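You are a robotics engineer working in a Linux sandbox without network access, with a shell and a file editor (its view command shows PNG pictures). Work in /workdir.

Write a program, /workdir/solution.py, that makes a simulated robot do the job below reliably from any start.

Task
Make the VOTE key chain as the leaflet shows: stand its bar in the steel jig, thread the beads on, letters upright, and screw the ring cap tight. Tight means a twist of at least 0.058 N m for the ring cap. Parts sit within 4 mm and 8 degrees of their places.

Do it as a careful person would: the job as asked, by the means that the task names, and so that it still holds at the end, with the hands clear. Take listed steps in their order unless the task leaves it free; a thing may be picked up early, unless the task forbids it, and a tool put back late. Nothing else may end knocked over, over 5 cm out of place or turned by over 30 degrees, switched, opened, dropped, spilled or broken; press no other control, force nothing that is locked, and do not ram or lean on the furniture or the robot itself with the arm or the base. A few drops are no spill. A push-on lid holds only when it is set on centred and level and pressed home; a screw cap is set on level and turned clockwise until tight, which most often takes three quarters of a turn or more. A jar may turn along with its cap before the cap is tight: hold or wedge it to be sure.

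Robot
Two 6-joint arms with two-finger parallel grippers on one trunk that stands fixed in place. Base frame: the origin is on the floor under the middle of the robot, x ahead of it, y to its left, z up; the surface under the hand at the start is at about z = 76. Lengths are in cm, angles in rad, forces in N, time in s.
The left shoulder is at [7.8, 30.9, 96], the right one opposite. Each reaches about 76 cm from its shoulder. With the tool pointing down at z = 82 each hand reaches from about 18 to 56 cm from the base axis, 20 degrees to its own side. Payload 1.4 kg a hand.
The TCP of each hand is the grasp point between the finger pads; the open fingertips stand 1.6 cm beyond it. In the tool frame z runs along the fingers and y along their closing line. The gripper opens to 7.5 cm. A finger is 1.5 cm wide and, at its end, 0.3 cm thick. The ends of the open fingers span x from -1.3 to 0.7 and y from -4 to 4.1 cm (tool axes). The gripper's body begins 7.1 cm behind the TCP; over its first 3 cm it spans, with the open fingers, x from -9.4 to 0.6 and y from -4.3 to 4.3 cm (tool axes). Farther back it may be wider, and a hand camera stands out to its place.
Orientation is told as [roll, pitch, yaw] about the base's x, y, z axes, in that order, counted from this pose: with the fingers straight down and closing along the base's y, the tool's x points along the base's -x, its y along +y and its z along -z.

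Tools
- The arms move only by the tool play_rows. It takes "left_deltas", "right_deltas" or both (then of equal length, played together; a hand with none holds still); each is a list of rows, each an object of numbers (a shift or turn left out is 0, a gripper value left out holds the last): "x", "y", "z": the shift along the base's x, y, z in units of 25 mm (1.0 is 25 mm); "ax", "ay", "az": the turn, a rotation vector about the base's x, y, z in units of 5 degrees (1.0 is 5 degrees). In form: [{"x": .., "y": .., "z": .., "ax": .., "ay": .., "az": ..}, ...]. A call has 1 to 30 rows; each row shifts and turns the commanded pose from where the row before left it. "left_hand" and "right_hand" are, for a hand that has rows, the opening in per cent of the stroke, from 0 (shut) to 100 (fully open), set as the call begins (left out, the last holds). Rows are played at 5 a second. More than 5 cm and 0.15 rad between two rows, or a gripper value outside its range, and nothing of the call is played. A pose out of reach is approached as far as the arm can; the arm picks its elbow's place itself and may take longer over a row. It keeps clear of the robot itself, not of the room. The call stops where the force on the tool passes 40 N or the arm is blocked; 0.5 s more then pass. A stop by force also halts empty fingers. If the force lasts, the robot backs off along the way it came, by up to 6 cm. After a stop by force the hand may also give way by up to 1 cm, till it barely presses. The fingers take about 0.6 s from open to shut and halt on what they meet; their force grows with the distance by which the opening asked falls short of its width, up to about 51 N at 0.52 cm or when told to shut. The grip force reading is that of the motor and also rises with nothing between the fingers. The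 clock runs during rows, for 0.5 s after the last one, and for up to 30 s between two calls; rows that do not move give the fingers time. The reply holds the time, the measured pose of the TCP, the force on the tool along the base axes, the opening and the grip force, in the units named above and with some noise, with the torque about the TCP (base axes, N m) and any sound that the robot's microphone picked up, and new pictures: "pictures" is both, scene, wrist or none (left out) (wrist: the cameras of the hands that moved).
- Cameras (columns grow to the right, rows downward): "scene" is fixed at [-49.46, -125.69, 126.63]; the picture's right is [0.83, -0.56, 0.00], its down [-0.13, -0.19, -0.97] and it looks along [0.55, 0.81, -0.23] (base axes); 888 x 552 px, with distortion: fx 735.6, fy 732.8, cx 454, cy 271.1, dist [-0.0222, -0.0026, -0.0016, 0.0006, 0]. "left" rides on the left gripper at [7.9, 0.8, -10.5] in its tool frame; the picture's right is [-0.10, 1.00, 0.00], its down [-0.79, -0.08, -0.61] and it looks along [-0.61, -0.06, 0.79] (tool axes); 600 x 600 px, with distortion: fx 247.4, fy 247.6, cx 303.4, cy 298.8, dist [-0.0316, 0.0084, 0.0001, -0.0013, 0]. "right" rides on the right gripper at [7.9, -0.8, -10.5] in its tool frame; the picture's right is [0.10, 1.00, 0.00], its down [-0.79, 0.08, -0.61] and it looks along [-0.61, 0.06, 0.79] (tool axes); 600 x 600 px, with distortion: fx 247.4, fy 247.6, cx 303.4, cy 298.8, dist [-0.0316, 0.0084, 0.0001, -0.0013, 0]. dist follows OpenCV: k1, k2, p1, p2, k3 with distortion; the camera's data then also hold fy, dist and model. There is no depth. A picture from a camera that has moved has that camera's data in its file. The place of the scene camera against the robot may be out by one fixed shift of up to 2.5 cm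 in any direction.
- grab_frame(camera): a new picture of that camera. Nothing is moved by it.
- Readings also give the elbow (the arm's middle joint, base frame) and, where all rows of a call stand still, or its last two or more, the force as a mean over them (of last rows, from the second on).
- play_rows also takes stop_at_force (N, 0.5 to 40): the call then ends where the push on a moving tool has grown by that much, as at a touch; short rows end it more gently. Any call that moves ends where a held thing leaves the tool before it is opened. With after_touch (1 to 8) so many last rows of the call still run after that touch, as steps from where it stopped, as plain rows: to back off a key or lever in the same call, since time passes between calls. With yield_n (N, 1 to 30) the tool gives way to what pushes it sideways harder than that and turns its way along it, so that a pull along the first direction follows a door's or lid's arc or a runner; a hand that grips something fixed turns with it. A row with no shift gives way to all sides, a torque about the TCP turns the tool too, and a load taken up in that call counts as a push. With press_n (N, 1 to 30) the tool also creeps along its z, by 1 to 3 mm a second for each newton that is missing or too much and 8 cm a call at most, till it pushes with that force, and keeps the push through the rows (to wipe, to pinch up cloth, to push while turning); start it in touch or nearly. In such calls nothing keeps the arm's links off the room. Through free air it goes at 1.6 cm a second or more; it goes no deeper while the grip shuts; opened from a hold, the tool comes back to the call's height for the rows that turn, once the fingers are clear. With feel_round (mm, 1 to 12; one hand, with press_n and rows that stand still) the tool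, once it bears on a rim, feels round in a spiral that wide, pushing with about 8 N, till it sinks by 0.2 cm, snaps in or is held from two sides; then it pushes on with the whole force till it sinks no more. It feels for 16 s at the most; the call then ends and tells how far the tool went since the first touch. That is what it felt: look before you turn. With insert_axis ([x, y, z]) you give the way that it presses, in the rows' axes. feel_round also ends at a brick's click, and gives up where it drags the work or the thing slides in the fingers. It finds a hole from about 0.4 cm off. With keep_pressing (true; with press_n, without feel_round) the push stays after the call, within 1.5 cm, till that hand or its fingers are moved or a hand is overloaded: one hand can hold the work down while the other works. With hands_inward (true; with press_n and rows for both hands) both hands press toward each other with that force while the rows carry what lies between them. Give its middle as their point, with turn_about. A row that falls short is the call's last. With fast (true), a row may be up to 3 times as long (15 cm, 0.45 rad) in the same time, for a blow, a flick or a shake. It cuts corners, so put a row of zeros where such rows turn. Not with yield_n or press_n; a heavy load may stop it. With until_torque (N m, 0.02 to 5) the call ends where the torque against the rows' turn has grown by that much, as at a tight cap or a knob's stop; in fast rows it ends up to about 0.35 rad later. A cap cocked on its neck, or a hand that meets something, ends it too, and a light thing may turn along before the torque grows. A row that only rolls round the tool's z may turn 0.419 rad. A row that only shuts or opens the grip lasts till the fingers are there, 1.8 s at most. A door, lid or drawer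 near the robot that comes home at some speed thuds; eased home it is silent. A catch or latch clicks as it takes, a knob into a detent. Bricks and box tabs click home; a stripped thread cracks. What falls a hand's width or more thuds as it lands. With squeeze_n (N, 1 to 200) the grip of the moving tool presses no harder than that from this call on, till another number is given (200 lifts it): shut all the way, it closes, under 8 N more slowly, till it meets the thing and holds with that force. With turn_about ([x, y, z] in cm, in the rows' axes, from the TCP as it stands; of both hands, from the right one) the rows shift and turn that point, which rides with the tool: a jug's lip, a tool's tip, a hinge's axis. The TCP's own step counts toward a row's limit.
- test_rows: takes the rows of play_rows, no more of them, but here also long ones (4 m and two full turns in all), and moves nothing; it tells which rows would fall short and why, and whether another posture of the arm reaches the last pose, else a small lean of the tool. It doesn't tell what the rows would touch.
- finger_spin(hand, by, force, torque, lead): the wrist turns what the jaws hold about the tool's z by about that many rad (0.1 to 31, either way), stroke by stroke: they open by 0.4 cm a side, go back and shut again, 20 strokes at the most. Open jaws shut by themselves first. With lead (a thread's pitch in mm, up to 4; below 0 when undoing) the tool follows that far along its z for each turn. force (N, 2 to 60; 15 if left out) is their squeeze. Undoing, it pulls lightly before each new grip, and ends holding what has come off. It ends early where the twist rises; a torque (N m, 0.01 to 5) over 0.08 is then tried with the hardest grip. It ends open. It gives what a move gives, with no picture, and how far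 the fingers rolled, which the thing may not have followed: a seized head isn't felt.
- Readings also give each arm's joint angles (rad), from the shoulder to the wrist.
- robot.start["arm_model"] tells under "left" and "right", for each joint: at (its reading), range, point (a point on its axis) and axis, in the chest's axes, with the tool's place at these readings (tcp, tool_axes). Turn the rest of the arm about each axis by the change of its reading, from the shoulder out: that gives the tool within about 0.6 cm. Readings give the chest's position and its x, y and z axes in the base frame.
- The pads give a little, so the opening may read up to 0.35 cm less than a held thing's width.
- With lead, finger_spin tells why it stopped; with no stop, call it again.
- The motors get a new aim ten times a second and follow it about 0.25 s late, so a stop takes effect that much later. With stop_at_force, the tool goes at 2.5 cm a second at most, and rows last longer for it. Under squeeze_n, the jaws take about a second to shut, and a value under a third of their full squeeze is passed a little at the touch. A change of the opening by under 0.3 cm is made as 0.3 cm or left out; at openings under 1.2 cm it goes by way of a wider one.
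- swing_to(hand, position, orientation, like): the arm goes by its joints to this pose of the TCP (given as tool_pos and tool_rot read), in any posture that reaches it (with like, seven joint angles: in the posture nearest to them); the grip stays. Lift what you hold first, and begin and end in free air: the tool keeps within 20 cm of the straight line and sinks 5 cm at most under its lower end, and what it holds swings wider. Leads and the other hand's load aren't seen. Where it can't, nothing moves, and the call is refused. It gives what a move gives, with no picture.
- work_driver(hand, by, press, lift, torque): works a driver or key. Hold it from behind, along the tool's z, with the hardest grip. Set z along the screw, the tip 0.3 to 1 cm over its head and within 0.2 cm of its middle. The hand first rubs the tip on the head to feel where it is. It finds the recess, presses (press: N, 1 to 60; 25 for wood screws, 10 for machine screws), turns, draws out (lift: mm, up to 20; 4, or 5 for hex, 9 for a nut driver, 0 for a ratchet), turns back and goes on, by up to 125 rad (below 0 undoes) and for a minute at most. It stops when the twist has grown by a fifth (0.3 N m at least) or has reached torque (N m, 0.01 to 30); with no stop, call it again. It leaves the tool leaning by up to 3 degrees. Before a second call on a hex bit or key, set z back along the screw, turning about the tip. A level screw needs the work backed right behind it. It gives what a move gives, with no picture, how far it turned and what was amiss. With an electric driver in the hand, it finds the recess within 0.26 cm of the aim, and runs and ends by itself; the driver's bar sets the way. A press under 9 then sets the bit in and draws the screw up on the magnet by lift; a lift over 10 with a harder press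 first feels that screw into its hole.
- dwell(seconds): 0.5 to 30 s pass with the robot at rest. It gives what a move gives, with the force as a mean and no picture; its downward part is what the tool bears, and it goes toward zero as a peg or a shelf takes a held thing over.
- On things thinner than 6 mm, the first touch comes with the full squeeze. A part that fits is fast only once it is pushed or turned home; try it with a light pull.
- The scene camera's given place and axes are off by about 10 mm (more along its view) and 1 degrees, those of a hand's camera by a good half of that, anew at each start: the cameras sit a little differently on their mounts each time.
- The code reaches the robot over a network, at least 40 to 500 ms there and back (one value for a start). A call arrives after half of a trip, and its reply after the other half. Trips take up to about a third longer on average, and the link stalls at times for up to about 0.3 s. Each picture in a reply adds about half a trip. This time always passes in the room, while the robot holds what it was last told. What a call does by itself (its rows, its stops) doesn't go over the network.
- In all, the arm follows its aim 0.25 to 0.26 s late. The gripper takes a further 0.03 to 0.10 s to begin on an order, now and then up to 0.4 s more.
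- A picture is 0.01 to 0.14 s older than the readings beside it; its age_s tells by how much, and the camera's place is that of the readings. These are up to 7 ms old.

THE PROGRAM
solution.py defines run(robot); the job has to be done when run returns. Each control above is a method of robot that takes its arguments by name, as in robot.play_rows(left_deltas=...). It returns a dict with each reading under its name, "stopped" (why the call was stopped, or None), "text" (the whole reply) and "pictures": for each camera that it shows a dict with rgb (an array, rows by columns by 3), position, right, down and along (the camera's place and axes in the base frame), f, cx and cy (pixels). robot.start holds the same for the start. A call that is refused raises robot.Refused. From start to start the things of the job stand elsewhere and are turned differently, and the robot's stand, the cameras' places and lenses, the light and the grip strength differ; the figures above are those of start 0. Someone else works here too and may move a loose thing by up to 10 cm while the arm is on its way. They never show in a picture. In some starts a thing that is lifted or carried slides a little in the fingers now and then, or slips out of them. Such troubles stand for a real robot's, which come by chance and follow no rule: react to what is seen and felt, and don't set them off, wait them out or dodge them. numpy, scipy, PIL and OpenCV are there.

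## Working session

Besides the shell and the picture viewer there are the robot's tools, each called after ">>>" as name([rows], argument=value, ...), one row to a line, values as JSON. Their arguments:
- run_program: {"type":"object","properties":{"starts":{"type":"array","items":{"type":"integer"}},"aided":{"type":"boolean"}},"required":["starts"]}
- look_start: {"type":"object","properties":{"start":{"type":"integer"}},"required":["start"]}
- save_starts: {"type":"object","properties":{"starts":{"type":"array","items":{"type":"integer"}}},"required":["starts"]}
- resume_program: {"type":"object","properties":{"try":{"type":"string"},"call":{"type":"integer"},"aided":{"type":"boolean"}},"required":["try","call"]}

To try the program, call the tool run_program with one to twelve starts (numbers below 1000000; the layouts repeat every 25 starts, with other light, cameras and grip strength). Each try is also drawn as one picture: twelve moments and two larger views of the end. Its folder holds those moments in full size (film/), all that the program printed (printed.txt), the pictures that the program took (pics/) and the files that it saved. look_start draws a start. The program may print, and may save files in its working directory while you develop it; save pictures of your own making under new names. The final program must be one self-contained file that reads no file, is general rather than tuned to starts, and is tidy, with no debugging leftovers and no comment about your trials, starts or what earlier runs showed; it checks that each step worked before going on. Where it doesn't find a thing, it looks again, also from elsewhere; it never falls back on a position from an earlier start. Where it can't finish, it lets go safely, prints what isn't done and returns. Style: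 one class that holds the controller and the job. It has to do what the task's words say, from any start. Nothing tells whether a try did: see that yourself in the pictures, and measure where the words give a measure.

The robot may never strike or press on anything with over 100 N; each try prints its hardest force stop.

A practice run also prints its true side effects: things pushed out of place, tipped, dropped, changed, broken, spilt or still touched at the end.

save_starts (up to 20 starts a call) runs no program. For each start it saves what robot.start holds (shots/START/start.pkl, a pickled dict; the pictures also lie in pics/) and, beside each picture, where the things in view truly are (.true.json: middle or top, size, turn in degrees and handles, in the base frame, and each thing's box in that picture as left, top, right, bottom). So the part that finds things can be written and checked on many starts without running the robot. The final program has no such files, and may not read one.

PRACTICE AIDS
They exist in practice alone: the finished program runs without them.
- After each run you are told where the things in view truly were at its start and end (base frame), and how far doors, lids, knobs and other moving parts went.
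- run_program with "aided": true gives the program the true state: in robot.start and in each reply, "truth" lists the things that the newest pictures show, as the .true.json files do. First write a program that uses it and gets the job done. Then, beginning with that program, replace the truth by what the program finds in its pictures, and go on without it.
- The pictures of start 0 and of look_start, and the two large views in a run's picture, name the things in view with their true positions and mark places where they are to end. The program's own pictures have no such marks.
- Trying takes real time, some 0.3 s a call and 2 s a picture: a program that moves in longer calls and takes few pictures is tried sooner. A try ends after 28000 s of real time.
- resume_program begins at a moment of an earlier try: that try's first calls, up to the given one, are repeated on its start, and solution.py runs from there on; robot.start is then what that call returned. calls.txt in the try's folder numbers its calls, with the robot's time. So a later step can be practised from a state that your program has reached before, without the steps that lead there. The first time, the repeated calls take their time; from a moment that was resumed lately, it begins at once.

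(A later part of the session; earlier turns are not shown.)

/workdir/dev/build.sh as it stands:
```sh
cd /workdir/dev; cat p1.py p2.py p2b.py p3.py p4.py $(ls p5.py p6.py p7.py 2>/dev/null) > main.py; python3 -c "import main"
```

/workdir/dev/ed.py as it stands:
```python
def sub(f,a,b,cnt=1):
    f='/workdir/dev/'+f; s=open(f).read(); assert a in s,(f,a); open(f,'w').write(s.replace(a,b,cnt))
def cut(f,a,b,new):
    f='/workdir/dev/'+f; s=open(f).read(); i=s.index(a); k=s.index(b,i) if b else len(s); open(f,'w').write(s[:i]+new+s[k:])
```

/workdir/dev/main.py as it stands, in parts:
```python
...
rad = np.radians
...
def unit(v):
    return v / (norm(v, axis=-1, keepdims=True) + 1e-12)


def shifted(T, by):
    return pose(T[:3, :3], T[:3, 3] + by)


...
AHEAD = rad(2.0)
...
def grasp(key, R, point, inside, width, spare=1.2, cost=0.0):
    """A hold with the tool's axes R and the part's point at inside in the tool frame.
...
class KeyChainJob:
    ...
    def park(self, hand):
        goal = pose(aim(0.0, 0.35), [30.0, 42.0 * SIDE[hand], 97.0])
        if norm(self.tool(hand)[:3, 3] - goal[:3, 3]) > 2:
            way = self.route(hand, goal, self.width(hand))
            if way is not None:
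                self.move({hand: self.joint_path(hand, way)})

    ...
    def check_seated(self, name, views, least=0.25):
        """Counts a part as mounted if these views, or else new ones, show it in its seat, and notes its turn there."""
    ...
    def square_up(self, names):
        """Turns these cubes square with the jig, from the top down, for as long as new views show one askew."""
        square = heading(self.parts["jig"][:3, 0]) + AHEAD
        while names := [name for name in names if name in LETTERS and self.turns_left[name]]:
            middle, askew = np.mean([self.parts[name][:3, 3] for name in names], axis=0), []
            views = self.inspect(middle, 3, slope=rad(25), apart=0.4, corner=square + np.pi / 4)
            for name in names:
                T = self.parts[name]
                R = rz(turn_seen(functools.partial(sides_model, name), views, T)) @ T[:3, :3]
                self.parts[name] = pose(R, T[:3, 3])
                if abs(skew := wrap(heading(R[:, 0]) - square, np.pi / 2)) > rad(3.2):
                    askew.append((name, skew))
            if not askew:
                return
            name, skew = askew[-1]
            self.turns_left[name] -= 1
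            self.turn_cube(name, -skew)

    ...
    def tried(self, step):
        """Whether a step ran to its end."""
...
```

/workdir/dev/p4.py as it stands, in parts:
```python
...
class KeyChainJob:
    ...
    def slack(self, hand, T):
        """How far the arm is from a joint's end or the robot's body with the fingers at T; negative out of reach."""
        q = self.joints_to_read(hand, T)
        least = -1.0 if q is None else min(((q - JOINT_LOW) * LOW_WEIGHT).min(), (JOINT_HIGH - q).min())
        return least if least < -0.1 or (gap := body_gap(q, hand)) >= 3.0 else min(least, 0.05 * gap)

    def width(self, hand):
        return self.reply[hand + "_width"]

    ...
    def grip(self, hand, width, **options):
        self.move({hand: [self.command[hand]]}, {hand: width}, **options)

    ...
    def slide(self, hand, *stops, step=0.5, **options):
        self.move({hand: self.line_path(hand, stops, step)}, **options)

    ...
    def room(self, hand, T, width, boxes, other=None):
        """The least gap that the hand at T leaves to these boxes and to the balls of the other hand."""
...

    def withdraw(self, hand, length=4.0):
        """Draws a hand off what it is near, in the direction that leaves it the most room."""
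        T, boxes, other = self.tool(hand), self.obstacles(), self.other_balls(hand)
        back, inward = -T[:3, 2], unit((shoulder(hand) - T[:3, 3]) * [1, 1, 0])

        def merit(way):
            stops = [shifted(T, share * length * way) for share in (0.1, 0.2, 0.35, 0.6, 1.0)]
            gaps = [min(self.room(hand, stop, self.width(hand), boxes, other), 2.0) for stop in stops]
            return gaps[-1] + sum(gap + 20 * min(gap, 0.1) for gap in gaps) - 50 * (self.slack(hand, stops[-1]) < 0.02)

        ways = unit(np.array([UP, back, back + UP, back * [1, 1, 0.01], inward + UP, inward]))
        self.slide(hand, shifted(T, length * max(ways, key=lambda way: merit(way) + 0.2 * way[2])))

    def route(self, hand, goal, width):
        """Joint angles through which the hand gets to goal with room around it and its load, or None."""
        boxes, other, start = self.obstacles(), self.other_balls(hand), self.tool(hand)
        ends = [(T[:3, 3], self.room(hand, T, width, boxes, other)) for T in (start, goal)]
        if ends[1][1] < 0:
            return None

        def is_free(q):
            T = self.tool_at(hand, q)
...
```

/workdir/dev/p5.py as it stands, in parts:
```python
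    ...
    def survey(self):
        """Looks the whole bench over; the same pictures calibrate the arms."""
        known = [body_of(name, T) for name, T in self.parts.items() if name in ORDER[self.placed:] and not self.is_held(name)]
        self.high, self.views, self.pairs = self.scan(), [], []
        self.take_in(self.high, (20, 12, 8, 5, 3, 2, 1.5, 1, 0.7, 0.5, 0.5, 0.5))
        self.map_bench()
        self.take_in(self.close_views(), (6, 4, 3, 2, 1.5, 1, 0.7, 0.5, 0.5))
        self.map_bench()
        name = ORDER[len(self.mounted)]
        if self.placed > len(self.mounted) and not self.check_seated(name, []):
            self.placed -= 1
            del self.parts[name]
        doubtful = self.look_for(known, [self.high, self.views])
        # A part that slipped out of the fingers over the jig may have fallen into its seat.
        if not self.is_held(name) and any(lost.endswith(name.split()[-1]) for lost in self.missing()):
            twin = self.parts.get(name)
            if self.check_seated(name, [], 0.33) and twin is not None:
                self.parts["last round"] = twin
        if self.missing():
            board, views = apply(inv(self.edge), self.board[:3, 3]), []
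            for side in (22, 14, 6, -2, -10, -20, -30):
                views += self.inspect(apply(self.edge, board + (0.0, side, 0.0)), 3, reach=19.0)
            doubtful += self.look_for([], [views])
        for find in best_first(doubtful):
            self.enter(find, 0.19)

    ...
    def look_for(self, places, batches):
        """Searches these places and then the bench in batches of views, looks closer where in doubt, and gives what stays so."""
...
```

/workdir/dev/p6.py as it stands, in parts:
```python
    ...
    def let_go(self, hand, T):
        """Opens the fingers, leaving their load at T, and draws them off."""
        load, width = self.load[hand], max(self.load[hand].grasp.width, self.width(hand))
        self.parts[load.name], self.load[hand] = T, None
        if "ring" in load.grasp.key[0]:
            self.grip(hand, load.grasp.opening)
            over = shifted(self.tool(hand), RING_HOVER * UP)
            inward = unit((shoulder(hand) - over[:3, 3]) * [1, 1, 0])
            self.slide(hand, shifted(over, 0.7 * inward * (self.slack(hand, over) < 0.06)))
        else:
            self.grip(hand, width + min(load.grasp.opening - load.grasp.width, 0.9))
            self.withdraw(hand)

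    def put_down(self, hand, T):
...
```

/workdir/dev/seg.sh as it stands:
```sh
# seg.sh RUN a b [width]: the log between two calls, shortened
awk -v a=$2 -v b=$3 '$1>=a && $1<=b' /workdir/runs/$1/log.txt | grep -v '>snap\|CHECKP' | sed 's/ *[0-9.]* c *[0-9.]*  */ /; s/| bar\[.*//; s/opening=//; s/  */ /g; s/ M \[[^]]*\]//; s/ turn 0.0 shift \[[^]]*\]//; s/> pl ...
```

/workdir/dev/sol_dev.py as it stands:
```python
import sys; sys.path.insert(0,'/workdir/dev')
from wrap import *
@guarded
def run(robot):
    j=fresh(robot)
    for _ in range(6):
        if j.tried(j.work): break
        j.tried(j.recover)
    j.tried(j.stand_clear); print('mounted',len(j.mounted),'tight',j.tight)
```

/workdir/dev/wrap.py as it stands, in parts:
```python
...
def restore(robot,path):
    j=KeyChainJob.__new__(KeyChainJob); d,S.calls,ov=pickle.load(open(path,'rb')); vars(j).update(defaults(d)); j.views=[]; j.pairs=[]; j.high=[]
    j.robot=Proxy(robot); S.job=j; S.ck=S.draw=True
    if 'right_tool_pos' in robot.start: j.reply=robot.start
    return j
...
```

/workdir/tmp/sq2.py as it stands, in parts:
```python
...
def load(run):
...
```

```bash
cd /workdir; cat > tmp/drift.py <<'E'
import sys,re,glob
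for d in sorted(glob.glob('/workdir/runs/0[234]*')):
    try: L=open(d+'/log.txt',errors='ignore').read().split('\n')
    except FileNotFoundError: continue
    R=[]
    for l in L:
        if 'TRUTH' not in l: continue
        Y={m[0].strip():float(m[1]) for m in re.findall(r'(?:TRUTH|\|) ([A-Za-z ]+)\[[^]]*\] y(-?[\d.]+)',l)}
        if 'cap' in Y and 'jig' in Y: R.append(Y)
    if len(R)>1:
        w=lambda Y,k:int((Y[k]-Y['jig']+45)%90-45) if k in Y else 99
        print(d.split('/')[-1].ljust(13),[w(R[0],k) for k in 'ETOV'],[w(R[-1],k) for k in 'ETOV'],'drift',[w(R[-1],k)-w(R[0],k) for k in 'ETOV'],'bar',w(R[0],'bar'),w(R[-1],'bar'),'jig',R[-1]['jig']-R[0]['jig'])
E
python3 tmp/drift.py
```

```text
026_start5    [-2, -1, 2, -5] [-5, -4, -1, -9] drift [-3, -3, -3, -4] bar 0 -3 jig 0.0
028_start19   [5, 6, 2, 2] [-1, 0, -4, -5] drift [-6, -6, -6, -7] bar 0 -2 jig 0.0
029_start3    [3, 7, 4, 3] [1, 5, 1, 1] drift [-2, -2, -3, -2] bar 0 -2 jig 0.0
029_start6    [2, 2, 2, 2] [2, 1, 2, 1] drift [0, -1, 0, -1] bar 0 -1 jig 0.0
030_start10   [1, 0, 0, 0] [-1, -3, -3, -3] drift [-2, -3, -3, -3] bar 0 -1 jig 0.0
030_start12   [2, 3, 2, 3] [0, 0, -1, 0] drift [-2, -3, -3, -3] bar -1 -3 jig 0.0
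030_start16   [1, 2, 2, 1] [-1, 0, -1, -1] drift [-2, -2, -3, -2] bar 0 -1 jig 0.0
030_start18   [0, 2, 2, 2] [-3, -2, -3, -3] drift [-3, -4, -5, -5] bar 0 -1 jig 0.0
032_start11   [2, 2, 0, 1] [0, 0, -2, -1] drift [-2, -2, -2, -2] bar 1 -1 jig 0.0
032_start14   [3, 3, 3, 3] [4, 3, 4, 3] drift [1, 0, 1, 0] bar 0 0 jig 0.0
032_start4    [3, 4, 2, -2] [0, 0, -1, -6] drift [-3, -4, -3, -4] bar 0 -2 jig 0.0
032_start5    [3, 1, 2, 2] [1, -1, 0, -1] drift [-2, -2, -2, -3] bar 0 -2 jig 0.0
032_start7    [2, 2, 4, 2] [1, 1, 3, 2] drift [-1, -1, -1, 0] bar 0 0 jig 0.0
032_start9    [2, 3, 4, 3] [1, 2, 3, 2] drift [-1, -1, -1, -1] bar 0 -1 jig 0.0
033_start13   [1, 1, 2, 1] [-2, -2, -1, -2] drift [-3, -3, -3, -3] bar 0 -2 jig 0.0
033_start15   [1, 1, 1, 2] [0, 0, -1, -1] drift [-1, -1, -2, -3] bar 0 0 jig 0.0
033_start17   [-1, 3, 2, 2] [-1, 3, 2, 2] drift [0, 0, 0, 0] bar 0 1 jig 0.0
033_start22   [2, 2, 3, 3] [-1, -1, -1, -1] drift [-3, -3, -4, -4] bar 0 -2 jig 0.0
033_start23   [2, 3, 2, 1] [2, 2, 1, 0] drift [0, -1, -1, -1] bar 0 0 jig 0.0
033_start24   [2, 2, 2, 2] [-1, -1, -2, -2] drift [-3, -3, -4, -4] bar -1 -2 jig 0.0
034_start25   [2, 3, 4, 2] [-2, -1, 0, -2] drift [-4, -4, -4, -4] bar 1 -2 jig 0.0
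034_start26   [-1, 3, 3, 3] [-1, 3, 4, 3] drift [0, 0, 1, 0] bar 0 1 jig 0.0
034_start27   [4, 3, 3, 3] [1, 0, 0, 0] drift [-3, -3, -3, -3] bar 0 -2 jig 0.0
034_start33   [0, 1, 1, -2] [-2, -1, -2, -4] drift [-2, -2, -3, -2] bar -1 -2 jig 0.0
034_start44   [3, 1, 2, 1] [1, -1, 0, -2] drift [-2, -2, -2, -3] bar 0 -1 jig 0.0
034_start45   [2, 4, 3, 3] [-2, 0, -1, -2] drift [-4, -4, -4, -5] bar 0 -2 jig 0.0
035_start41   [3, 3, 2, 2] [0, -1, -1, -1] drift [-3, -4, -3, -3] bar 0 -2 jig 0.0
035_start46   [3, 7, 4, 3] [3, 7, 4, 3] drift [0, 0, 0, 0] bar 0 -1 jig 0.0
040_start100  [2, 2, 2, 2] [0, -1, 0, 0] drift [-2, -3, -2, -2] bar 0 -2 jig 0.0
040_start108  [3, 2, 2, 2] [4, 3, 3, 3] drift [1, 1, 1, 1] bar 0 0 jig 0.0
040_start112  [1, 1, 2, 2] [2, 2, 2, 2] drift [1, 1, 0, 0] bar -1 -1 jig 0.0
040_start119  [2, 1, 2, 2] [-1, -2, -1, -1] drift [-3, -3, -3, -3] bar 0 -1 jig 0.0
040_start120  [3, 1, 2, 2] [-1, -3, -2, -1] drift [-4, -4, -4, -3] bar 0 -1 jig 0.0
040_start121  [2, 2, 3, 11] [0, 0, 1, 9] drift [-2, -2, -2, -2] bar 1 -2 jig 0.0
046_start101  [2, 1, 2, 0] [2, 0, 0, -2] drift [0, -1, -2, -2] bar 0 -2 jig 0.0
046_start102  [2, 2, 1, 1] [-6, -6, -7, -7] drift [-8, -8, -8, -8] bar -1 -2 jig 0.0
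046_start103  [3, 3, 3, 3] [2, 2, 2, 1] drift [-1, -1, -1, -2] bar 0 0 jig 0.0
046_start105  [1, 2, 2, 2] [-3, -2, -2, -2] drift [-4, -4, -4, -4] bar 0 -1 jig 0.0
046_start106  [1, -2, 1, -1] [-1, -4, -1, -4] drift [-2, -2, -2, -3] bar 0 -3 jig 0.0
046_start107  [2, 2, 3, 3] [2, 1, 2, 2] drift [0, -1, -1, -1] bar 0 0 jig 0.0
046_start109  [3, 2, 3, 2] [2, 1, 1, 1] drift [-1, -1, -2, -1] bar 1 -1 jig 0.0
```

```bash
cd /workdir; bash dev/seg.sh 046_start102 318 352 230 | grep -v 'snap\|truth\|= see'
```

```text
 318 l 5 p [ 47.84 -17.75 90.26] tr [ 0 -1 0] F [-1.3 1.7 2.6] w 1.18 30.1 
 318 sight_load left {} True
 318 see_load left
 319 fit ov247 cap_model l s=0.35 rda [-0.42 -0.16 -0.02]
 320 fit ov248 stack_model([(functool r s=0.48 rda [ 0.75 0.26 -0.02]
 320 fit ov249 stack_model([(functool l s=0.30 rda [-0.24 -0.23 0.05]
 320 fit ov250 past_finger(<function r s=0.52 rda [-0.96 0.5 -0.68]
 321 l 8 p [ 47.87 -17.83 88.94] tr [ 0 0 -1] F [-1.5 2.7 3.1] w 1.18 30.0 
 321 leave left True
 321 let_go left [[ 48.98 -17.67 89.08] z[0. 0. 1.]]
 322 l 1 {'left_hand': 25.07} p [ 47.86 -17.82 89.02] tr [ 0 0 -2] F [-1.9 1.1 0.7] w 1.89 0.0 
 322 withdraw left
 323 l 8 p [ 44.52 -15.77 88.33] tr [0 0 1] F [ 2.5 -2.9 -3.2] w 1.89 0.1 
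 325 check_seated cap ({hand=left},{hand=right})
 325 TRUTH jig[ 48.2 -18.1 77.1] y-167.0 t0 err[ 0.3 -0.2 0. ] dyaw-1 tilt0 
 325 screw_cap
 325 park left
 326 l 24 p [30.02 41.07 97.27] tr [-1 0 -3] F [ 1.7 0. -0.3] w 1.89 0.1 
 326 longest_stroke
 326 = longest_stroke ({key=(ring flat,28) 2.86 cost=0.00},70)
 326 take_hold cap right {key=(ring flat,28) 2.86 cost=0.00} 3.50 50.00
 327 r 15 {'right_hand': 38.13} p [ 47.86 -18.12 95.24] tr [ 2 -1 0] F [3.7 1.7 1.7] w 2.96 0.1 
 327 close_in cap right [[ 48.58 -17.74 92.57] z[ 0.49 0.08 -0.87]]
 327 confirm cap right 0.70
 328 fit ov251 cap_model r s=0.48 rda [ 0.89 -0.16 -0.02]
 329 r 3 p [ 47.96 -18.06 93.95] tr [ 1 -1 -2] F [ 0.3 -0.4 1.6] w 2.96 0.0 
 329 confirm cap right
 330 fit ov252 cap_model r s=0.46 rda [ 0.61 -1.54 -0.15]
 331 r 7 p [ 47.89 -18.06 91.66] tr [ 1 -1 -2] F [ 0.5 -1.5 2.3] w 2.96 0.0 
 331 confirm cap right 0.25
 332 fit ov253 cap_model r s=0.50 rda [ 0.21 -0.05 -0.01]
 332 = close_in True
 333 r 1 {'squeeze_n': 5.0, 'right_hand': 0.0} p [ 48.08 -18.1 91.64] tr [-1 -1 -2] F [3.9 1. 3.2] w 0.18 55.2 
 334 r 1 {'squeeze_n': 50.0, 'right_hand': 0.0} p [ 48.05 -18.11 91.63] tr [ 0 -1 -1] F [3. 0.1 3.1] w 0.15 56.1 
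 334 twist [[ 48.98 -17.67 89.08] z[0. 0. 1.]] 0 70
 335 r 12 {'until_torque': 0.08} p [ 48.63 -18.16 92.02] tr [-1 0 -3] F [-4.8 -2.6 1.1] w 0.15 55.9 
 335 let_go right [[ 48.98 -17.67 89.06] z[0. 0. 1.]]
 336 r 1 {'right_hand': 38.13} p [ 48.51 -18.21 91.76] tr [0 1 0] F [3.8 1. 0.1] w 2.85 0.0 
 337 r 7 p [ 48.05 -18.41 94.97] tr [-1 -1 2] F [ 0.7 -0.2 -1.4] w 2.85 0.1 
 337 longest_stroke
 337 = longest_stroke ({key=(ring edges,28) 4.56 cost=0.00},90)
 337 take_hold cap right {key=(ring edges,28) 4.56 cost=0.00} 3.50 50.00
 338 r 17 {'right_hand': 60.8} p [ 47.71 -18.21 95.22] tr [ 1 0 -1] F [2.2 0. 1.3] w 4.55 0.1 
 338 close_in cap right [[ 48.63 -17.87 92.56] z[ 0.44 0.24 -0.87]]
 338 confirm cap right 0.70
 339 fit ov254 cap_model r s=0.49 rda [ 0.89 -0.3 -0.03]
 340 r 2 p [ 47.82 -18.27 94.04] tr [ 1 0 -3] F [0.6 0.8 1.6] w 4.55 0.1 
 340 confirm cap right
 341 fit ov255 cap_model r s=0.56 rda [-0.52 -1.14 -0.1 ]
 342 r 7 p [ 47.86 -18.4 91.63] tr [ 1 0 -3] F [-0.5 0.3 1.7] w 4.55 0.0 
 342 confirm cap right 0.25
 343 fit ov256 cap_model r s=0.59 rda [0.05 1.18 0.13]
 343 = close_in True
 344 r 1 {'squeeze_n': 5.0, 'right_hand': 0.0} p [ 47.91 -18.36 91.57] tr [ 0 0 -2] F [-0.9 0.5 0.1] w 2.92 9.4 
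 345 r 1 {'squeeze_n': 50.0, 'right_hand': 0.0} p [ 47.91 -18.36 91.57] tr [ 0 0 -2] F [-0.5 0.6 -0.1] w 2.89 47.4 
 345 twist [[ 48.98 -17.67 89.06] z[0. 0. 1.]] 0 90
 346 r 15 {'until_torque': 0.08} p [ 48.64 -18.18 91.98] tr [ 0 0 -3] F [-4.7 -3.4 -0.2] w 2.89 47.0 
 346 let_go right [[ 48.98 -17.67 89.04] z[0. 0. 1.]]
 347 r 1 {'right_hand': 60.8} p [ 48.66 -18.29 92.07] tr [ 0 1 -3] F [-0.2 -0.9 0.4] w 4.59 0.1 
 348 r 8 p [ 48.11 -18.52 95.29] tr [0 0 0] F [ 1.2 0. -2.2] w 4.59 0.0 
 348 longest_stroke
 348 = longest_stroke ({key=(ring flat,28) 2.86 cost=0.00},90)
 348 take_hold cap right {key=(ring flat,28) 2.86 cost=0.00} 3.50 50.00
 349 r 14 {'right_hand': 38.13} p [ 47.82 -18.35 95.3 ] tr [ 1 0 -1] F [4.6 1.5 1.3] w 2.89 0.0 
 349 close_in cap right [[ 48.63 -17.87 92.54] z[ 0.44 0.24 -0.87]]
 349 confirm cap right 0.70
 350 fit ov257 cap_model r s=0.50 rda [ 0.14 -1.16 -0.1 ]
 351 r 3 p [ 47.8 -18.43 93.92] tr [ 1 0 -3] F [1. 0.8 1.6] w 2.89 0.0 
 351 confirm cap right
 352 fit ov258 cap_model r s=0.46 rda [-0.1 0.93 0.09]
```

```bash
cd /workdir; grep -n 'AHEAD' dev/p*.py; cat > dev/e27.py <<'E'
from ed import *
sub('p4.py','''        """Draws a hand off what it is near, in the direction that leaves it the most room."""''','''        """Draws a hand off what it is near, by the way that leaves it the most room: straight on, or a little and then up."""''')
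cut('p4.py','''        def merit(way):
''','''    def route(self''','''        def stops_along(first, then):
            return [shifted(T, min(far, 1.4) * first + max(far - 1.4, 0.0) * then) for far in (0.4, 0.8, 1.4, 2.4, 4.0)]

        def merit(stops):
            gaps = [min(self.room(hand, stop, self.width(hand), boxes, other), 2.0) for stop in stops]
            reach = min(self.slack(hand, stops[2]), self.slack(hand, stops[-1]))
            return gaps[-1] + sum(gap + 20 * min(gap, 0.1) for gap in gaps) + 0.05 * stops[-1][2, 3] - 50 * (reach < 0.02)

        ways = unit(np.array([UP, back, back + UP, back * [1, 1, 0.01], inward + UP, inward]))
        stops = max([stops_along(way, then) for way in ways for then in (way, UP)], key=merit)
        self.slide(hand, stops[2], stops[-1])

''')
sub('p4.py','def withdraw(self, hand, length=4.0):','def withdraw(self, hand):')
sub('p6.py','''        else:
            self.grip(hand, width + min(load.grasp.opening - load.grasp.width, 0.9))
''','''        else:
            # Fingers that leave the cap on the bar have to clear its ring as well.
            past_ring = (2 * RING + 1.5) * (load.name == "cap" and load.seated)
            self.grip(hand, max(width + min(load.grasp.opening - load.grasp.width, 0.9), past_ring))
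''')
cut('p5.py','''        name = ORDER[len(self.mounted)]
        if self.placed > len''','''        doubtful = self.look_for(known''','''        # The topmost part that is still to be seen on the jig tells how far the work has got.
        while self.placed and not self.check_seated(ORDER[self.placed - 1], [], 0.25 if self.placed > len(self.mounted) else 0.2):
            self.placed -= 1
            self.mounted = self.mounted[:self.placed]
            del self.parts[ORDER[self.placed]]
        name = ORDER[min(self.placed, len(BEADS) + 1)]
''')
E
cat dev/ed.py; grep -n 'withdraw(' dev/p*.py
```

```text
dev/p2.py:15:AHEAD = rad(2.0)
dev/p7.py:155:        turns = [rz(yaw + AHEAD) @ side for side in sides for yaw in (YAWS[::6] if name in LETTERS else YAWS)]
dev/p7.py:181:        square = heading(self.parts["jig"][:3, 0]) + AHEAD
def sub(f,a,b,cnt=1):
    f='/workdir/dev/'+f; s=open(f).read(); assert a in s,(f,a); open(f,'w').write(s.replace(a,b,cnt))
def cut(f,a,b,new):
    f='/workdir/dev/'+f; s=open(f).read(); i=s.index(a); k=s.index(b,i) if b else len(s); open(f,'w').write(s[:i]+new+s[k:])
dev/p4.py:163:    def withdraw(self, hand, length=4.0):
dev/p6.py:173:            self.withdraw(hand)
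dev/p7.py:284:                self.withdraw(hand)
```

```bash
cd /workdir; sed -n 12,16p dev/p2.py; cat >> dev/e27.py <<'E'
sub('p2.py','AHEAD = rad(2.0)','AHEAD = rad(2.8)')
sub('p7.py','> rad(3.2):','> rad(3.0):')
E
cp dev/main.py dev/old/main_046.py; PYTHONPATH=/workdir/dev python3 dev/e27.py && bash dev/build.sh && cat dev/fakeall.sh
cat > solution.py <<'E'
import sys; sys.path.insert(0,'/workdir/dev')
from wrap import *
@guarded
def run(robot):
    j=restore(robot,'/workdir/runs/046_start104/ck_thread7_334.pkl')
    j.tried(j.set_cap); j.tried(j.park if 0 else lambda: j.park('right'))
    j.tried(j.recover); j.tried(j.survey); print(j.mounted,j.placed)
E
```

```text
# How far the cap sinks over the bar's tip by itself, how much farther when screwed, and how much a turn.
CAP_MOUTH, THREAD, PITCH = 0.52, 0.33, 0.085
# Tightening the cap turns the beads a little clockwise with it, so the cubes go on this far ahead of square.
AHEAD = rad(2.0)
# Boxes (middle, size) that cover each kind of part.
cd /workdir/dev; (../py fake.py $(seq 0 2 24) "$@" > ../tmp/f0.txt 2>&1 & ../py fake.py $(seq 1 2 23) "$@" > ../tmp/f1.txt 2>&1; wait); sort -n ../tmp/f0.txt ../tmp/f1.txt
```

>>> resume_program(try="046_start104", call=334, aided=true)

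```text
start 104: the program ran to its end; ended at 834 s after 102 calls; force stops 0; side effects: none; picture: runs/047_start104/film.png
truly, at the start (base frame, cm): beading jig middle [47.5, -15.0, 77.1], turned -90.0 degrees; key chain bar middle [48.6, -3.8, 83.2], turned -90.0 degrees; round bead middle [39.9, 0.5, 76.7], turned -114.0 degrees; gold e bead middle [39.0, 14.6, 76.8], turned 29.0 degrees; red t bead middle [43.4, 15.8, 77.6], turned -85.0 degrees; silver o bead middle [50.1, 13.1, 77.6], turned 104.0 degrees; blue v bead middle [52.2, 19.2, 76.8], turned 136.0 degrees; round bead middle [44.5, -7.7, 76.7], turned 150.0 degrees; ring cap middle [49.9, 0.7, 77.3], turned 12.0 degrees; bead board middle [46.0, 6.0, 77.0], turned -90.0 degrees; key chain leaflet middle [61.0, -5.0, 90.5], turned -90.0 degrees; kitchen scale tare button middle [65.9, 26.5, 77.9], slid to -0.0 (shut 0.0, open 0.2)
truly, at the end (base frame, cm): beading jig middle [47.5, -15.0, 77.1], turned -90.0 degrees; key chain bar middle [47.5, -15.0, 83.2], turned -89.0 degrees; round bead middle [47.5, -15.1, 79.9], turned -75.0 degrees; gold e bead middle [47.5, -15.0, 81.4], turned 94.0 degrees; red t bead middle [47.4, -15.0, 83.1], turned 3.0 degrees; silver o bead middle [47.5, -15.1, 84.8], turned -177.0 degrees; blue v bead middle [47.4, -15.0, 86.5], turned -177.0 degrees; round bead middle [47.5, -15.1, 88.1], turned 166.0 degrees; ring cap middle [47.5, -15.0, 91.2], turned 168.0 degrees; key chain leaflet middle [61.0, -5.0, 90.5], turned -90.0 degrees; bead board middle [46.5, 6.1, 77.0], turned -89.0 degrees; stir stick middle [48.4, 58.2, 76.1], turned -94.0 degrees; charm mould middle [74.5, -18.0, 76.4], turned -90.0 degrees; charm mould left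 edge middle [74.5, -11.8, 76.2], turned to 0.0 degrees (shut 0.0, open 80.0); stir stick middle [51.6, 59.0, 76.1], turned -89.0 degrees; charm mould right edge middle [74.5, -24.3, 76.2], turned to -0.0 degrees (shut 0.0, open 80.0)
truly, parts that move: kitchen scale tare button slides from 0 (shut) to 2 (open) mm: -0 at the start, -0 to -0 on the way, -0 at the end; charm mould right edge turns from 0 (shut) to 80 (open) degrees: -0 at the start, -0 to -0 on the way, -0 at the end; charm mould left edge turns from 0 (shut) to 80 (open) degrees: 0 at the start, 0 to 0 on the way, 0 at the end; letter mould left edge turns from 0 (shut) to 80 (open) degrees: 0 at the start, 0 to 0 on the way, 0 at the end
['bar', 'first round', 'E', 'T', 'O', 'V', 'last round', 'cap'] 8
calls 436 t 834 cpu 37
```

```bash
cd /workdir; cp dev/sol_dev.py solution.py; df -h /workdir | tail -1; du -sh runs
```

```text
/dev/vda        252G   15G   67G  19% /
13G	runs
```

>>> run_program(starts=[110,111,113,114,115,116,117,118], aided=true)

```text
start 110: the program ran to its end; ended at 1258 s after 601 calls; force stops 0; side effects: none; picture: runs/048_start110/film.png
truly, at the start (base frame, cm): beading jig middle [46.9, -15.1, 77.1], turned 139.0 degrees; key chain bar middle [48.6, 1.2, 83.2], turned -90.0 degrees; round bead middle [43.5, 6.8, 77.5], turned 67.0 degrees; gold e bead middle [50.1, 11.6, 77.6], turned 168.0 degrees; red t bead middle [39.2, 14.1, 76.8], turned 26.0 degrees; silver o bead middle [46.4, 25.0, 76.8], turned 84.0 degrees; blue v bead middle [58.9, 25.8, 76.8], turned 152.0 degrees; round bead middle [43.0, 10.5, 77.5], turned -102.0 degrees; ring cap middle [44.2, -2.4, 76.7], turned 99.0 degrees; key chain leaflet middle [61.0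, 0.0, 90.5], turned -90.0 degrees; bead board middle [46.0, 11.0, 77.0], turned -90.0 degrees; stir stick middle [48.4, 63.2, 76.1], turned -94.0 degrees; stir stick middle [51.6, 64.0, 76.1], turned -89.0 degrees; stir stick middle [54.8, 63.2, 76.1], turned -92.0 degrees; stir stick middle [58.0, 64.0, 76.1], turned -87.0 degrees
truly, at the end (base frame, cm): beading jig middle [46.9, -15.1, 77.1], turned 139.0 degrees; key chain bar middle [46.9, -15.1, 83.2], turned -43.0 degrees; round bead middle [46.9, -15.1, 88.1], turned 75.0 degrees; gold e bead middle [46.9, -15.1, 81.4], turned 141.0 degrees; red t bead middle [46.9, -15.2, 83.1], turned -41.0 degrees; silver o bead middle [46.9, -15.1, 84.8], turned 139.0 degrees; blue v bead middle [46.9, -15.1, 86.5], turned 139.0 degrees; round bead middle [47.0, -15.1, 79.9], turned -58.0 degrees; ring cap middle [46.9, -15.1, 90.9], turned 99.0 degrees; silver key clip middle [45.5, -71.1, 76.2], turned -90.0 degrees; bead board middle [46.0, 11.0, 77.0], turned -90.0 degrees; stir stick middle [58.0, 64.0, 76.1], turned -87.0 degrees; kitchen scale tare button middle [65.9, 31.5, 77.9], slid to -0.0 (shut 0.0, open 0.2); brass key clip middle [44.5, -75.6, 76.2], turned -90.0 degrees; art brush middle [64.5, -59.0, 76.5], turned -88.0 degrees; mixing cup middle [70.0, 55.0, 80.3], turned -90.0 degrees
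truly, parts that move: kitchen scale tare button slides from 0 (shut) to 2 (open) mm: -0 at the start, -0 to -0 on the way, -0 at the end; charm mould right edge turns from 0 (shut) to 80 (open) degrees: -0 at the start, -0 to -0 on the way, -0 at the end; letter mould left edge turns from 0 (shut) to 80 (open) degrees: 0 at the start, 0 to 0 on the way, 0 at the end; charm mould left edge turns from 0 (shut) to 80 (open) degrees: 0 at the start, 0 to 0 on the way, 0 at the end; letter mould right edge turns from 0 (shut) to 80 (open) degrees: 0 at the start, 0 to 0 on the way, 0 at the end
mounted 8 tight True
calls 601 t 1257 cpu 181

start 111: the program ran to its end; ended at 888 s after 438 calls; force stops 0; side effects: none; picture: runs/048_start111/film.png
truly, at the start (base frame, cm): beading jig middle [38.6, -9.5, 77.1], turned 3.0 degrees; key chain bar middle [43.6, 1.2, 83.2], turned -90.0 degrees; round bead middle [39.0, 19.6, 77.5], turned 43.0 degrees; gold e bead middle [41.1, 8.9, 77.6], turned 135.0 degrees; red t bead middle [40.1, 24.7, 76.8], turned 36.0 degrees; silver o bead middle [36.0, 25.0, 76.8], turned 148.0 degrees; blue v bead middle [34.7, 8.8, 76.8], turned -41.0 degrees; round bead middle [40.6, 1.2, 77.5], turned -116.0 degrees; ring cap middle [34.9, -2.1, 76.5], turned 4.0 degrees; bead board middle [41.0, 11.0, 77.0], turned -90.0 degrees; silver key clip middle [40.5, -71.1, 76.2], turned -90.0 degrees; key chain leaflet middle [56.0, 0.0, 90.5], turned -90.0 degrees; brass key clip middle [39.5, -75.6, 76.2], turned -90.0 degrees; art brush middle [59.5, -59.0, 76.5], turned -88.0 degrees; coaster mould middle [65.0, -38.5, 76.8], turned -90.0 degrees
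truly, at the end (base frame, cm): beading jig middle [38.6, -9.5, 77.1], turned 3.0 degrees; key chain bar middle [38.6, -9.5, 83.2], turned -88.0 degrees; round bead middle [38.6, -9.5, 88.1], turned -3.0 degrees; gold e bead middle [38.6, -9.5, 81.4], turned -175.0 degrees; red t bead middle [38.6, -9.5, 83.1], turned -175.0 degrees; silver o bead middle [38.6, -9.5, 84.8], turned -175.0 degrees; blue v bead middle [38.6, -9.5, 86.5], turned 5.0 degrees; round bead middle [38.6, -9.5, 79.9], turned -29.0 degrees; ring cap middle [38.6, -9.5, 90.9], turned -91.0 degrees; silver key clip middle [40.5, -71.1, 76.2], turned -90.0 degrees; kitchen scale tare button middle [60.9, 31.5, 77.9], slid to -0.0 (shut 0.0, open 0.2); bead board middle [41.0, 11.0, 77.0], turned -90.0 degrees; art brush middle [59.5, -59.0, 76.5], turned -88.0 degrees; coaster mould middle [65.0, -38.5, 76.8], turned -90.0 degrees; brass key clip middle [39.5, -75.6, 76.2], turned -90.0 degrees; rough glitter coaster middle [66.8, -55.5, 76.4], turned -90.0 degrees
truly, parts that move: charm mould right edge turns from 0 (shut) to 80 (open) degrees: -0 at the start, -0 to -0 on the way, -0 at the end; kitchen scale tare button slides from 0 (shut) to 2 (open) mm: -0 at the start, -0 to -0 on the way, -0 at the end; letter mould left edge turns from 0 (shut) to 80 (open) degrees: 0 at the start, 0 to 0 on the way, 0 at the end; charm mould left edge turns from 0 (shut) to 80 (open) degrees: 0 at the start, 0 to 0 on the way, 0 at the end; letter mould right edge turns from 0 (shut) to 80 (open) degrees: 0 at the start, 0 to 0 on the way, 0 at the end
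mounted 8 tight True
calls 438 t 888 cpu 154

start 113: the program ran to its end; ended at 1147 s after 559 calls; force stops 0; side effects: none; picture: runs/048_start113/film.png
truly, at the start (base frame, cm): beading jig middle [46.9, -8.8, 77.1], turned 106.0 degrees; key chain bar middle [48.6, 6.2, 83.2], turned -90.0 degrees; round bead middle [40.1, 29.9, 76.7], turned 147.0 degrees; gold e bead middle [39.6, 2.2, 76.8], turned 39.0 degrees; red t bead middle [39.6, 20.7, 76.8], turned -7.0 degrees; silver o bead middle [52.1, 29.7, 76.8], turned -145.0 degrees; blue v bead middle [43.3, 22.6, 77.6], turned -127.0 degrees; round bead middle [46.8, 24.4, 77.5], turned 169.0 degrees; ring cap middle [50.9, 12.7, 77.0], turned -60.0 degrees; bead board middle [46.0, 16.0, 77.0], turned -90.0 degrees; key chain leaflet middle [61.0, 5.0, 90.5], turned -90.0 degrees; kitchen scale tare button middle [65.9, 36.5, 77.9], slid to -0.0 (shut 0.0, open 0.2)
truly, at the end (base frame, cm): beading jig middle [46.9, -8.8, 77.1], turned 106.0 degrees; key chain bar middle [46.9, -8.8, 83.2], turned -75.0 degrees; round bead middle [46.8, -8.8, 88.1], turned 144.0 degrees; gold e bead middle [46.8, -8.8, 81.4], turned 16.0 degrees; red t bead middle [46.9, -8.8, 83.1], turned 17.0 degrees; silver o bead middle [46.8, -8.8, 84.8], turned 16.0 degrees; blue v bead middle [46.8, -8.8, 86.5], turned -164.0 degrees; round bead middle [46.8, -8.8, 79.9], turned 161.0 degrees; ring cap middle [46.9, -8.8, 90.9], turned -16.0 degrees; silver key clip middle [45.5, -66.1, 76.2], turned -90.0 degrees; brass key clip middle [44.5, -70.6, 76.2], turned -90.0 degrees; bead board middle [46.1, 16.1, 77.0], turned -91.0 degrees; stir stick middle [48.4, 68.2, 76.1], turned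 -94.0 degrees; stir stick middle [51.6, 69.0, 76.1], turned -89.0 degrees; art brush middle [64.5, -54.0, 76.5], turned -88.0 degrees; stir stick middle [54.8, 68.2, 76.1], turned -92.0 degrees
truly, parts that move: kitchen scale tare button slides from 0 (shut) to 2 (open) mm: -0 at the start, -0 to -0 on the way, -0 at the end; letter mould left edge turns from 0 (shut) to 80 (open) degrees: 0 at the start, 0 to 0 on the way, 0 at the end; charm mould right edge turns from 0 (shut) to 80 (open) degrees: -0 at the start, -0 to -0 on the way, -0 at the end; letter mould right edge turns from 0 (shut) to 80 (open) degrees: 0 at the start, 0 to 0 on the way, 0 at the end; charm mould left edge turns from 0 (shut) to 80 (open) degrees: 0 at the start, 0 to 0 on the way, 0 at the end
mounted 8 tight True
calls 559 t 1147 cpu 158

start 114: the program ran to its end; ended at 971 s after 557 calls; force stops 0; side effects: none; picture: runs/048_start114/film.png
truly, at the start (base frame, cm): beading jig middle [45.4, -9.5, 77.1], turned 39.0 degrees; key chain bar middle [46.9, 6.6, 83.2], turned -90.0 degrees; round bead middle [51.7, 6.8, 76.7], turned -6.0 degrees; gold e bead middle [51.7, 14.5, 76.8], turned 143.0 degrees; red t bead middle [41.4, 28.8, 77.6], turned 73.0 degrees; silver o bead middle [46.8, 26.2, 77.6], turned -76.0 degrees; blue v bead middle [44.4, 17.9, 77.6], turned -36.0 degrees; round bead middle [40.1, 2.0, 76.7], turned 164.0 degrees; ring cap middle [38.3, 14.0, 77.0], turned -98.0 degrees; bead board middle [44.2, 16.4, 77.0], turned -90.0 degrees; key chain leaflet middle [61.0, 5.0, 90.5], turned -90.0 degrees
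truly, at the end (base frame, cm): beading jig middle [45.4, -9.5, 77.1], turned 39.0 degrees; key chain bar middle [45.4, -9.5, 83.2], turned -52.0 degrees; round bead middle [45.3, -9.5, 79.9], turned 37.0 degrees; gold e bead middle [45.4, -9.5, 81.4], turned 131.0 degrees; red t bead middle [45.4, -9.6, 83.1], turned -138.0 degrees; silver o bead middle [45.3, -9.6, 84.8], turned -49.0 degrees; blue v bead middle [45.3, -9.6, 86.5], turned -49.0 degrees; round bead middle [45.3, -9.6, 88.1], turned -91.0 degrees; ring cap middle [45.4, -9.5, 90.9], turned 133.0 degrees; silver key clip middle [45.5, -66.1, 76.2], turned -90.0 degrees; bead board middle [44.4, 16.7, 77.0], turned -90.0 degrees; brass key clip middle [44.5, -70.6, 76.2], turned -90.0 degrees; stir stick middle [48.4, 68.2, 76.1], turned -94.0 degrees; stir stick middle [51.6, 69.0, 76.1], turned -89.0 degrees; art brush middle [64.5, -54.0, 76.5], turned -88.0 degrees; stir stick middle [54.8, 68.2, 76.1], turned -92.0 degrees
truly, parts that move: kitchen scale tare button slides from 0 (shut) to 2 (open) mm: -0 at the start, -0 to -0 on the way, -0 at the end; letter mould left edge turns from 0 (shut) to 80 (open) degrees: 0 at the start, 0 to 0 on the way, 0 at the end; charm mould right edge turns from 0 (shut) to 80 (open) degrees: -0 at the start, -0 to -0 on the way, -0 at the end; charm mould left edge turns from 0 (shut) to 80 (open) degrees: 0 at the start, 0 to 0 on the way, 0 at the end
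mounted 8 tight True
calls 557 t 971 cpu 162

start 115: the program ran to its end; ended at 1102 s after 526 calls; force stops 0; side effects: none; picture: runs/048_start115/film.png
truly, at the start (base frame, cm): beading jig middle [50.7, -27.9, 77.1], turned -81.0 degrees; key chain bar middle [53.6, -13.8, 83.2], turned -90.0 degrees; round bead middle [55.4, -2.6, 77.5], turned 110.0 degrees; gold e bead middle [51.0, 0.1, 77.6], turned -68.0 degrees; red t bead middle [52.5, 10.0, 76.8], turned -87.0 degrees; silver o bead middle [57.1, 9.3, 76.8], turned -179.0 degrees; blue v bead middle [44.7, 0.5, 76.8], turned 80.0 degrees; round bead middle [48.3, -17.9, 76.7], turned -70.0 degrees; ring cap middle [45.5, -9.1, 76.9], turned 78.0 degrees; bead board middle [51.0, -4.0, 77.0], turned -90.0 degrees; stir stick middle [53.4, 48.2, 76.1], turned -94.0 degrees; stir stick middle [56.6, 49.0, 76.1], turned -89.0 degrees; key chain leaflet middle [66.0, -15.0, 90.5], turned -90.0 degrees; stir stick middle [59.8, 48.2, 76.1], turned -92.0 degrees; stir stick middle [63.0, 49.0, 76.1], turned -87.0 degrees
truly, at the end (base frame, cm): beading jig middle [50.7, -27.9, 77.1], turned -82.0 degrees; key chain bar middle [50.7, -27.9, 83.2], turned -83.0 degrees; round bead middle [50.7, -27.9, 88.1], turned 125.0 degrees; gold e bead middle [50.6, -27.9, 81.4], turned -82.0 degrees; red t bead middle [50.7, -27.9, 83.1], turned -84.0 degrees; silver o bead middle [50.6, -27.9, 84.8], turned -174.0 degrees; blue v bead middle [50.7, -27.9, 86.5], turned 95.0 degrees; round bead middle [50.7, -27.9, 79.9], turned -109.0 degrees; ring cap middle [50.7, -27.9, 90.9], turned 59.0 degrees; key chain leaflet middle [66.0, -15.0, 90.5], turned -90.0 degrees
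truly, parts that move: kitchen scale tare button slides from 0 (shut) to 2 (open) mm: -0 at the start, -0 to -0 on the way, -0 at the end; charm mould right edge turns from 0 (shut) to 80 (open) degrees: -0 at the start, -0 to -0 on the way, -0 at the end; letter mould left edge turns from 0 (shut) to 80 (open) degrees: 0 at the start, 0 to 0 on the way, 0 at the end; charm mould left edge turns from 0 (shut) to 80 (open) degrees: 0 at the start, 0 to 0 on the way, 0 at the end
mounted 8 tight True
calls 526 t 1102 cpu 153

start 116: the program ran to its end; ended at 2242 s after 1024 calls; force stops 0; side effects: kc bead r1 on the floor; picture: runs/048_start116/film.png
truly, at the start (base frame, cm): beading jig middle [45.9, -17.9, 77.1], turned -61.0 degrees; key chain bar middle [48.6, -3.8, 83.2], turned -90.0 degrees; round bead middle [40.9, 19.5, 76.7], turned -114.0 degrees; gold e bead middle [40.4, -7.6, 76.8], turned -157.0 degrees; red t bead middle [43.4, 15.8, 77.6], turned -85.0 degrees; silver o bead middle [47.6, 12.8, 77.6], turned 36.0 degrees; blue v bead middle [40.2, 6.2, 77.3], turned 58.0 degrees; round bead middle [41.1, 1.2, 77.5], turned -50.0 degrees; ring cap middle [50.8, 1.5, 77.0], turned -57.0 degrees; bead board middle [46.0, 6.0, 77.0], turned -90.0 degrees; key chain leaflet middle [61.0, -5.0, 90.5], turned -90.0 degrees; kitchen scale tare button middle [65.9, 26.5, 77.9], slid to -0.0 (shut 0.0, open 0.2)
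truly, at the end (base frame, cm): beading jig middle [45.9, -17.9, 77.1], turned -61.0 degrees; key chain bar middle [45.9, -17.9, 83.2], turned -61.0 degrees; round bead middle [45.9, -17.9, 79.9], turned 174.0 degrees; gold e bead middle [45.9, -17.9, 81.4], turned -147.0 degrees; red t bead middle [45.9, -17.9, 83.1], turned -57.0 degrees; silver o bead middle [45.9, -18.0, 84.8], turned 32.0 degrees; blue v bead middle [45.9, -17.9, 86.5], turned 33.0 degrees; ring cap middle [50.9, 1.4, 77.0], turned -55.0 degrees; stir stick middle [48.4, 58.2, 76.1], turned -94.0 degrees; stir stick middle [51.6, 59.0, 76.1], turned -89.0 degrees; stir stick middle [54.8, 58.2, 76.1], turned -92.0 degrees; stir stick middle [58.0, 59.0, 76.1], turned -87.0 degrees; silver key clip middle [45.5, -76.1, 76.2], turned -90.0 degrees; kitchen scale tare button middle [65.9, 26.5, 77.9], slid to -0.0 (shut 0.0, open 0.2); mixing cup middle [70.0, 50.0, 80.3], turned -90.0 degrees; coaster mould middle [70.0, -43.5, 76.8], turned -90.0 degrees
truly, parts that move: kitchen scale tare button slides from 0 (shut) to 2 (open) mm: -0 at the start, -0 to -0 on the way, -0 at the end; charm mould right edge turns from 0 (shut) to 80 (open) degrees: -0 at the start, -0 to -0 on the way, -0 at the end; letter mould left edge turns from 0 (shut) to 80 (open) degrees: 0 at the start, 0 to 0 on the way, 0 at the end; letter mould right edge turns from 0 (shut) to 80 (open) degrees: 0 at the start, 0 to 0 on the way, 0 at the end; charm mould left edge turns from 0 (shut) to 80 (open) degrees: 0 at the start, 0 to 0 on the way, 0 at the end
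Trouble: the first round could not be taken where it was.
Trouble: the E won't go into place.
Trouble: no way to take the last round.
Trouble: the last round is not to be found.
Trouble: the last round is not to be found.
Trouble: the last round is not to be found.
mounted 6 tight False
calls 1024 t 2242 cpu 455

start 117: the program ran to its end; ended at 1074 s after 561 calls; force stops 0; side effects: none; picture: runs/048_start117/film.png
truly, at the start (base frame, cm): beading jig middle [53.1, -19.7, 77.1], turned -2.0 degrees; key chain bar middle [52.7, -5.1, 83.2], turned -87.0 degrees; round bead middle [56.8, 14.7, 76.7], turned -2.0 degrees; gold e bead middle [52.4, 1.7, 77.6], turned -99.0 degrees; red t bead middle [46.7, 14.2, 77.6], turned -82.0 degrees; silver o bead middle [56.4, 19.1, 76.8], turned -125.0 degrees; blue v bead middle [47.1, 10.5, 77.6], turned 141.0 degrees; round bead middle [41.8, 1.8, 76.7], turned -54.0 degrees; ring cap middle [48.3, -7.3, 77.3], turned 89.0 degrees; bead board middle [49.7, 4.5, 77.0], turned -87.0 degrees; stir stick middle [53.4, 58.2, 76.1], turned -94.0 degrees; key chain leaflet middle [66.0, -5.0, 90.5], turned -90.0 degrees; stir stick middle [56.6, 59.0, 76.1], turned -89.0 degrees; stir stick middle [59.8, 58.2, 76.1], turned -92.0 degrees; stir stick middle [63.0, 59.0, 76.1], turned -87.0 degrees
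truly, at the end (base frame, cm): beading jig middle [53.1, -19.7, 77.1], turned -2.0 degrees; key chain bar middle [53.1, -19.7, 83.2], turned -93.0 degrees; round bead middle [53.0, -19.7, 79.9], turned -15.0 degrees; gold e bead middle [53.1, -19.7, 81.4], turned -91.0 degrees; red t bead middle [53.0, -19.8, 83.1], turned 0.0 degrees; silver o bead middle [53.1, -19.8, 84.8], turned -91.0 degrees; blue v bead middle [53.1, -19.8, 86.5], turned 178.0 degrees; round bead middle [53.1, -19.8, 88.1], turned -17.0 degrees; ring cap middle [53.1, -19.7, 90.9], turned 113.0 degrees; stir stick middle [53.4, 58.2, 76.1], turned -94.0 degrees; stir stick middle [56.6, 59.0, 76.1], turned -89.0 degrees; stir stick middle [59.8, 58.2, 76.1], turned -92.0 degrees; stir stick middle [63.0, 59.0, 76.1], turned -87.0 degrees; silver key clip middle [50.5, -76.1, 76.2], turned -90.0 degrees
truly, parts that move: kitchen scale tare button slides from 0 (shut) to 2 (open) mm: -0 at the start, -0 to -0 on the way, -0 at the end; charm mould right edge turns from 0 (shut) to 80 (open) degrees: -0 at the start, -0 to -0 on the way, -0 at the end; letter mould left edge turns from 0 (shut) to 80 (open) degrees: 0 at the start, 0 to 0 on the way, 0 at the end; charm mould left edge turns from 0 (shut) to 80 (open) degrees: 0 at the start, 0 to 0 on the way, 0 at the end
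mounted 8 tight True
calls 561 t 1074 cpu 181

start 118: the program ran to its end; ended at 943 s after 505 calls; force stops 0; side effects: none; picture: runs/048_start118/film.png
truly, at the start (base frame, cm): beading jig middle [52.7, -18.8, 77.1], turned 157.0 degrees; key chain bar middle [53.6, -3.8, 83.2], turned -90.0 degrees; round bead middle [53.6, -0.7, 77.5], turned 13.0 degrees; gold e bead middle [44.6, 6.7, 76.8], turned -154.0 degrees; red t bead middle [51.1, 16.1, 77.6], turned 134.0 degrees; silver o bead middle [55.0, 5.7, 77.6], turned 59.0 degrees; blue v bead middle [55.6, 13.2, 77.6], turned -160.0 degrees; round bead middle [44.7, -1.4, 76.7], turned 112.0 degrees; ring cap middle [50.6, -5.8, 77.1], turned -9.0 degrees; bead board middle [51.0, 6.0, 77.0], turned -90.0 degrees; key chain leaflet middle [66.0, -5.0, 90.5], turned -90.0 degrees
truly, at the end (base frame, cm): beading jig middle [52.7, -18.8, 77.1], turned 157.0 degrees; key chain bar middle [52.7, -18.8, 83.2], turned -114.0 degrees; round bead middle [52.7, -18.8, 79.9], turned -50.0 degrees; gold e bead middle [52.8, -18.8, 81.4], turned -116.0 degrees; red t bead middle [52.8, -18.8, 83.1], turned 152.0 degrees; silver o bead middle [52.8, -18.8, 84.8], turned 63.0 degrees; blue v bead middle [52.8, -18.8, 86.5], turned -118.0 degrees; round bead middle [52.8, -18.8, 88.1], turned 173.0 degrees; ring cap middle [52.7, -18.8, 90.9], turned -3.0 degrees; silver key clip middle [50.5, -76.1, 76.2], turned -90.0 degrees
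truly, parts that move: kitchen scale tare button slides from 0 (shut) to 2 (open) mm: -0 at the start, -0 to -0 on the way, -0 at the end; charm mould right edge turns from 0 (shut) to 80 (open) degrees: -0 at the start, -0 to -0 on the way, -0 at the end; letter mould left edge turns from 0 (shut) to 80 (open) degrees: 0 at the start, 0 to 0 on the way, 0 at the end; charm mould left edge turns from 0 (shut) to 80 (open) degrees: 0 at the start, 0 to 0 on the way, 0 at the end
mounted 8 tight True
calls 505 t 943 cpu 157
```

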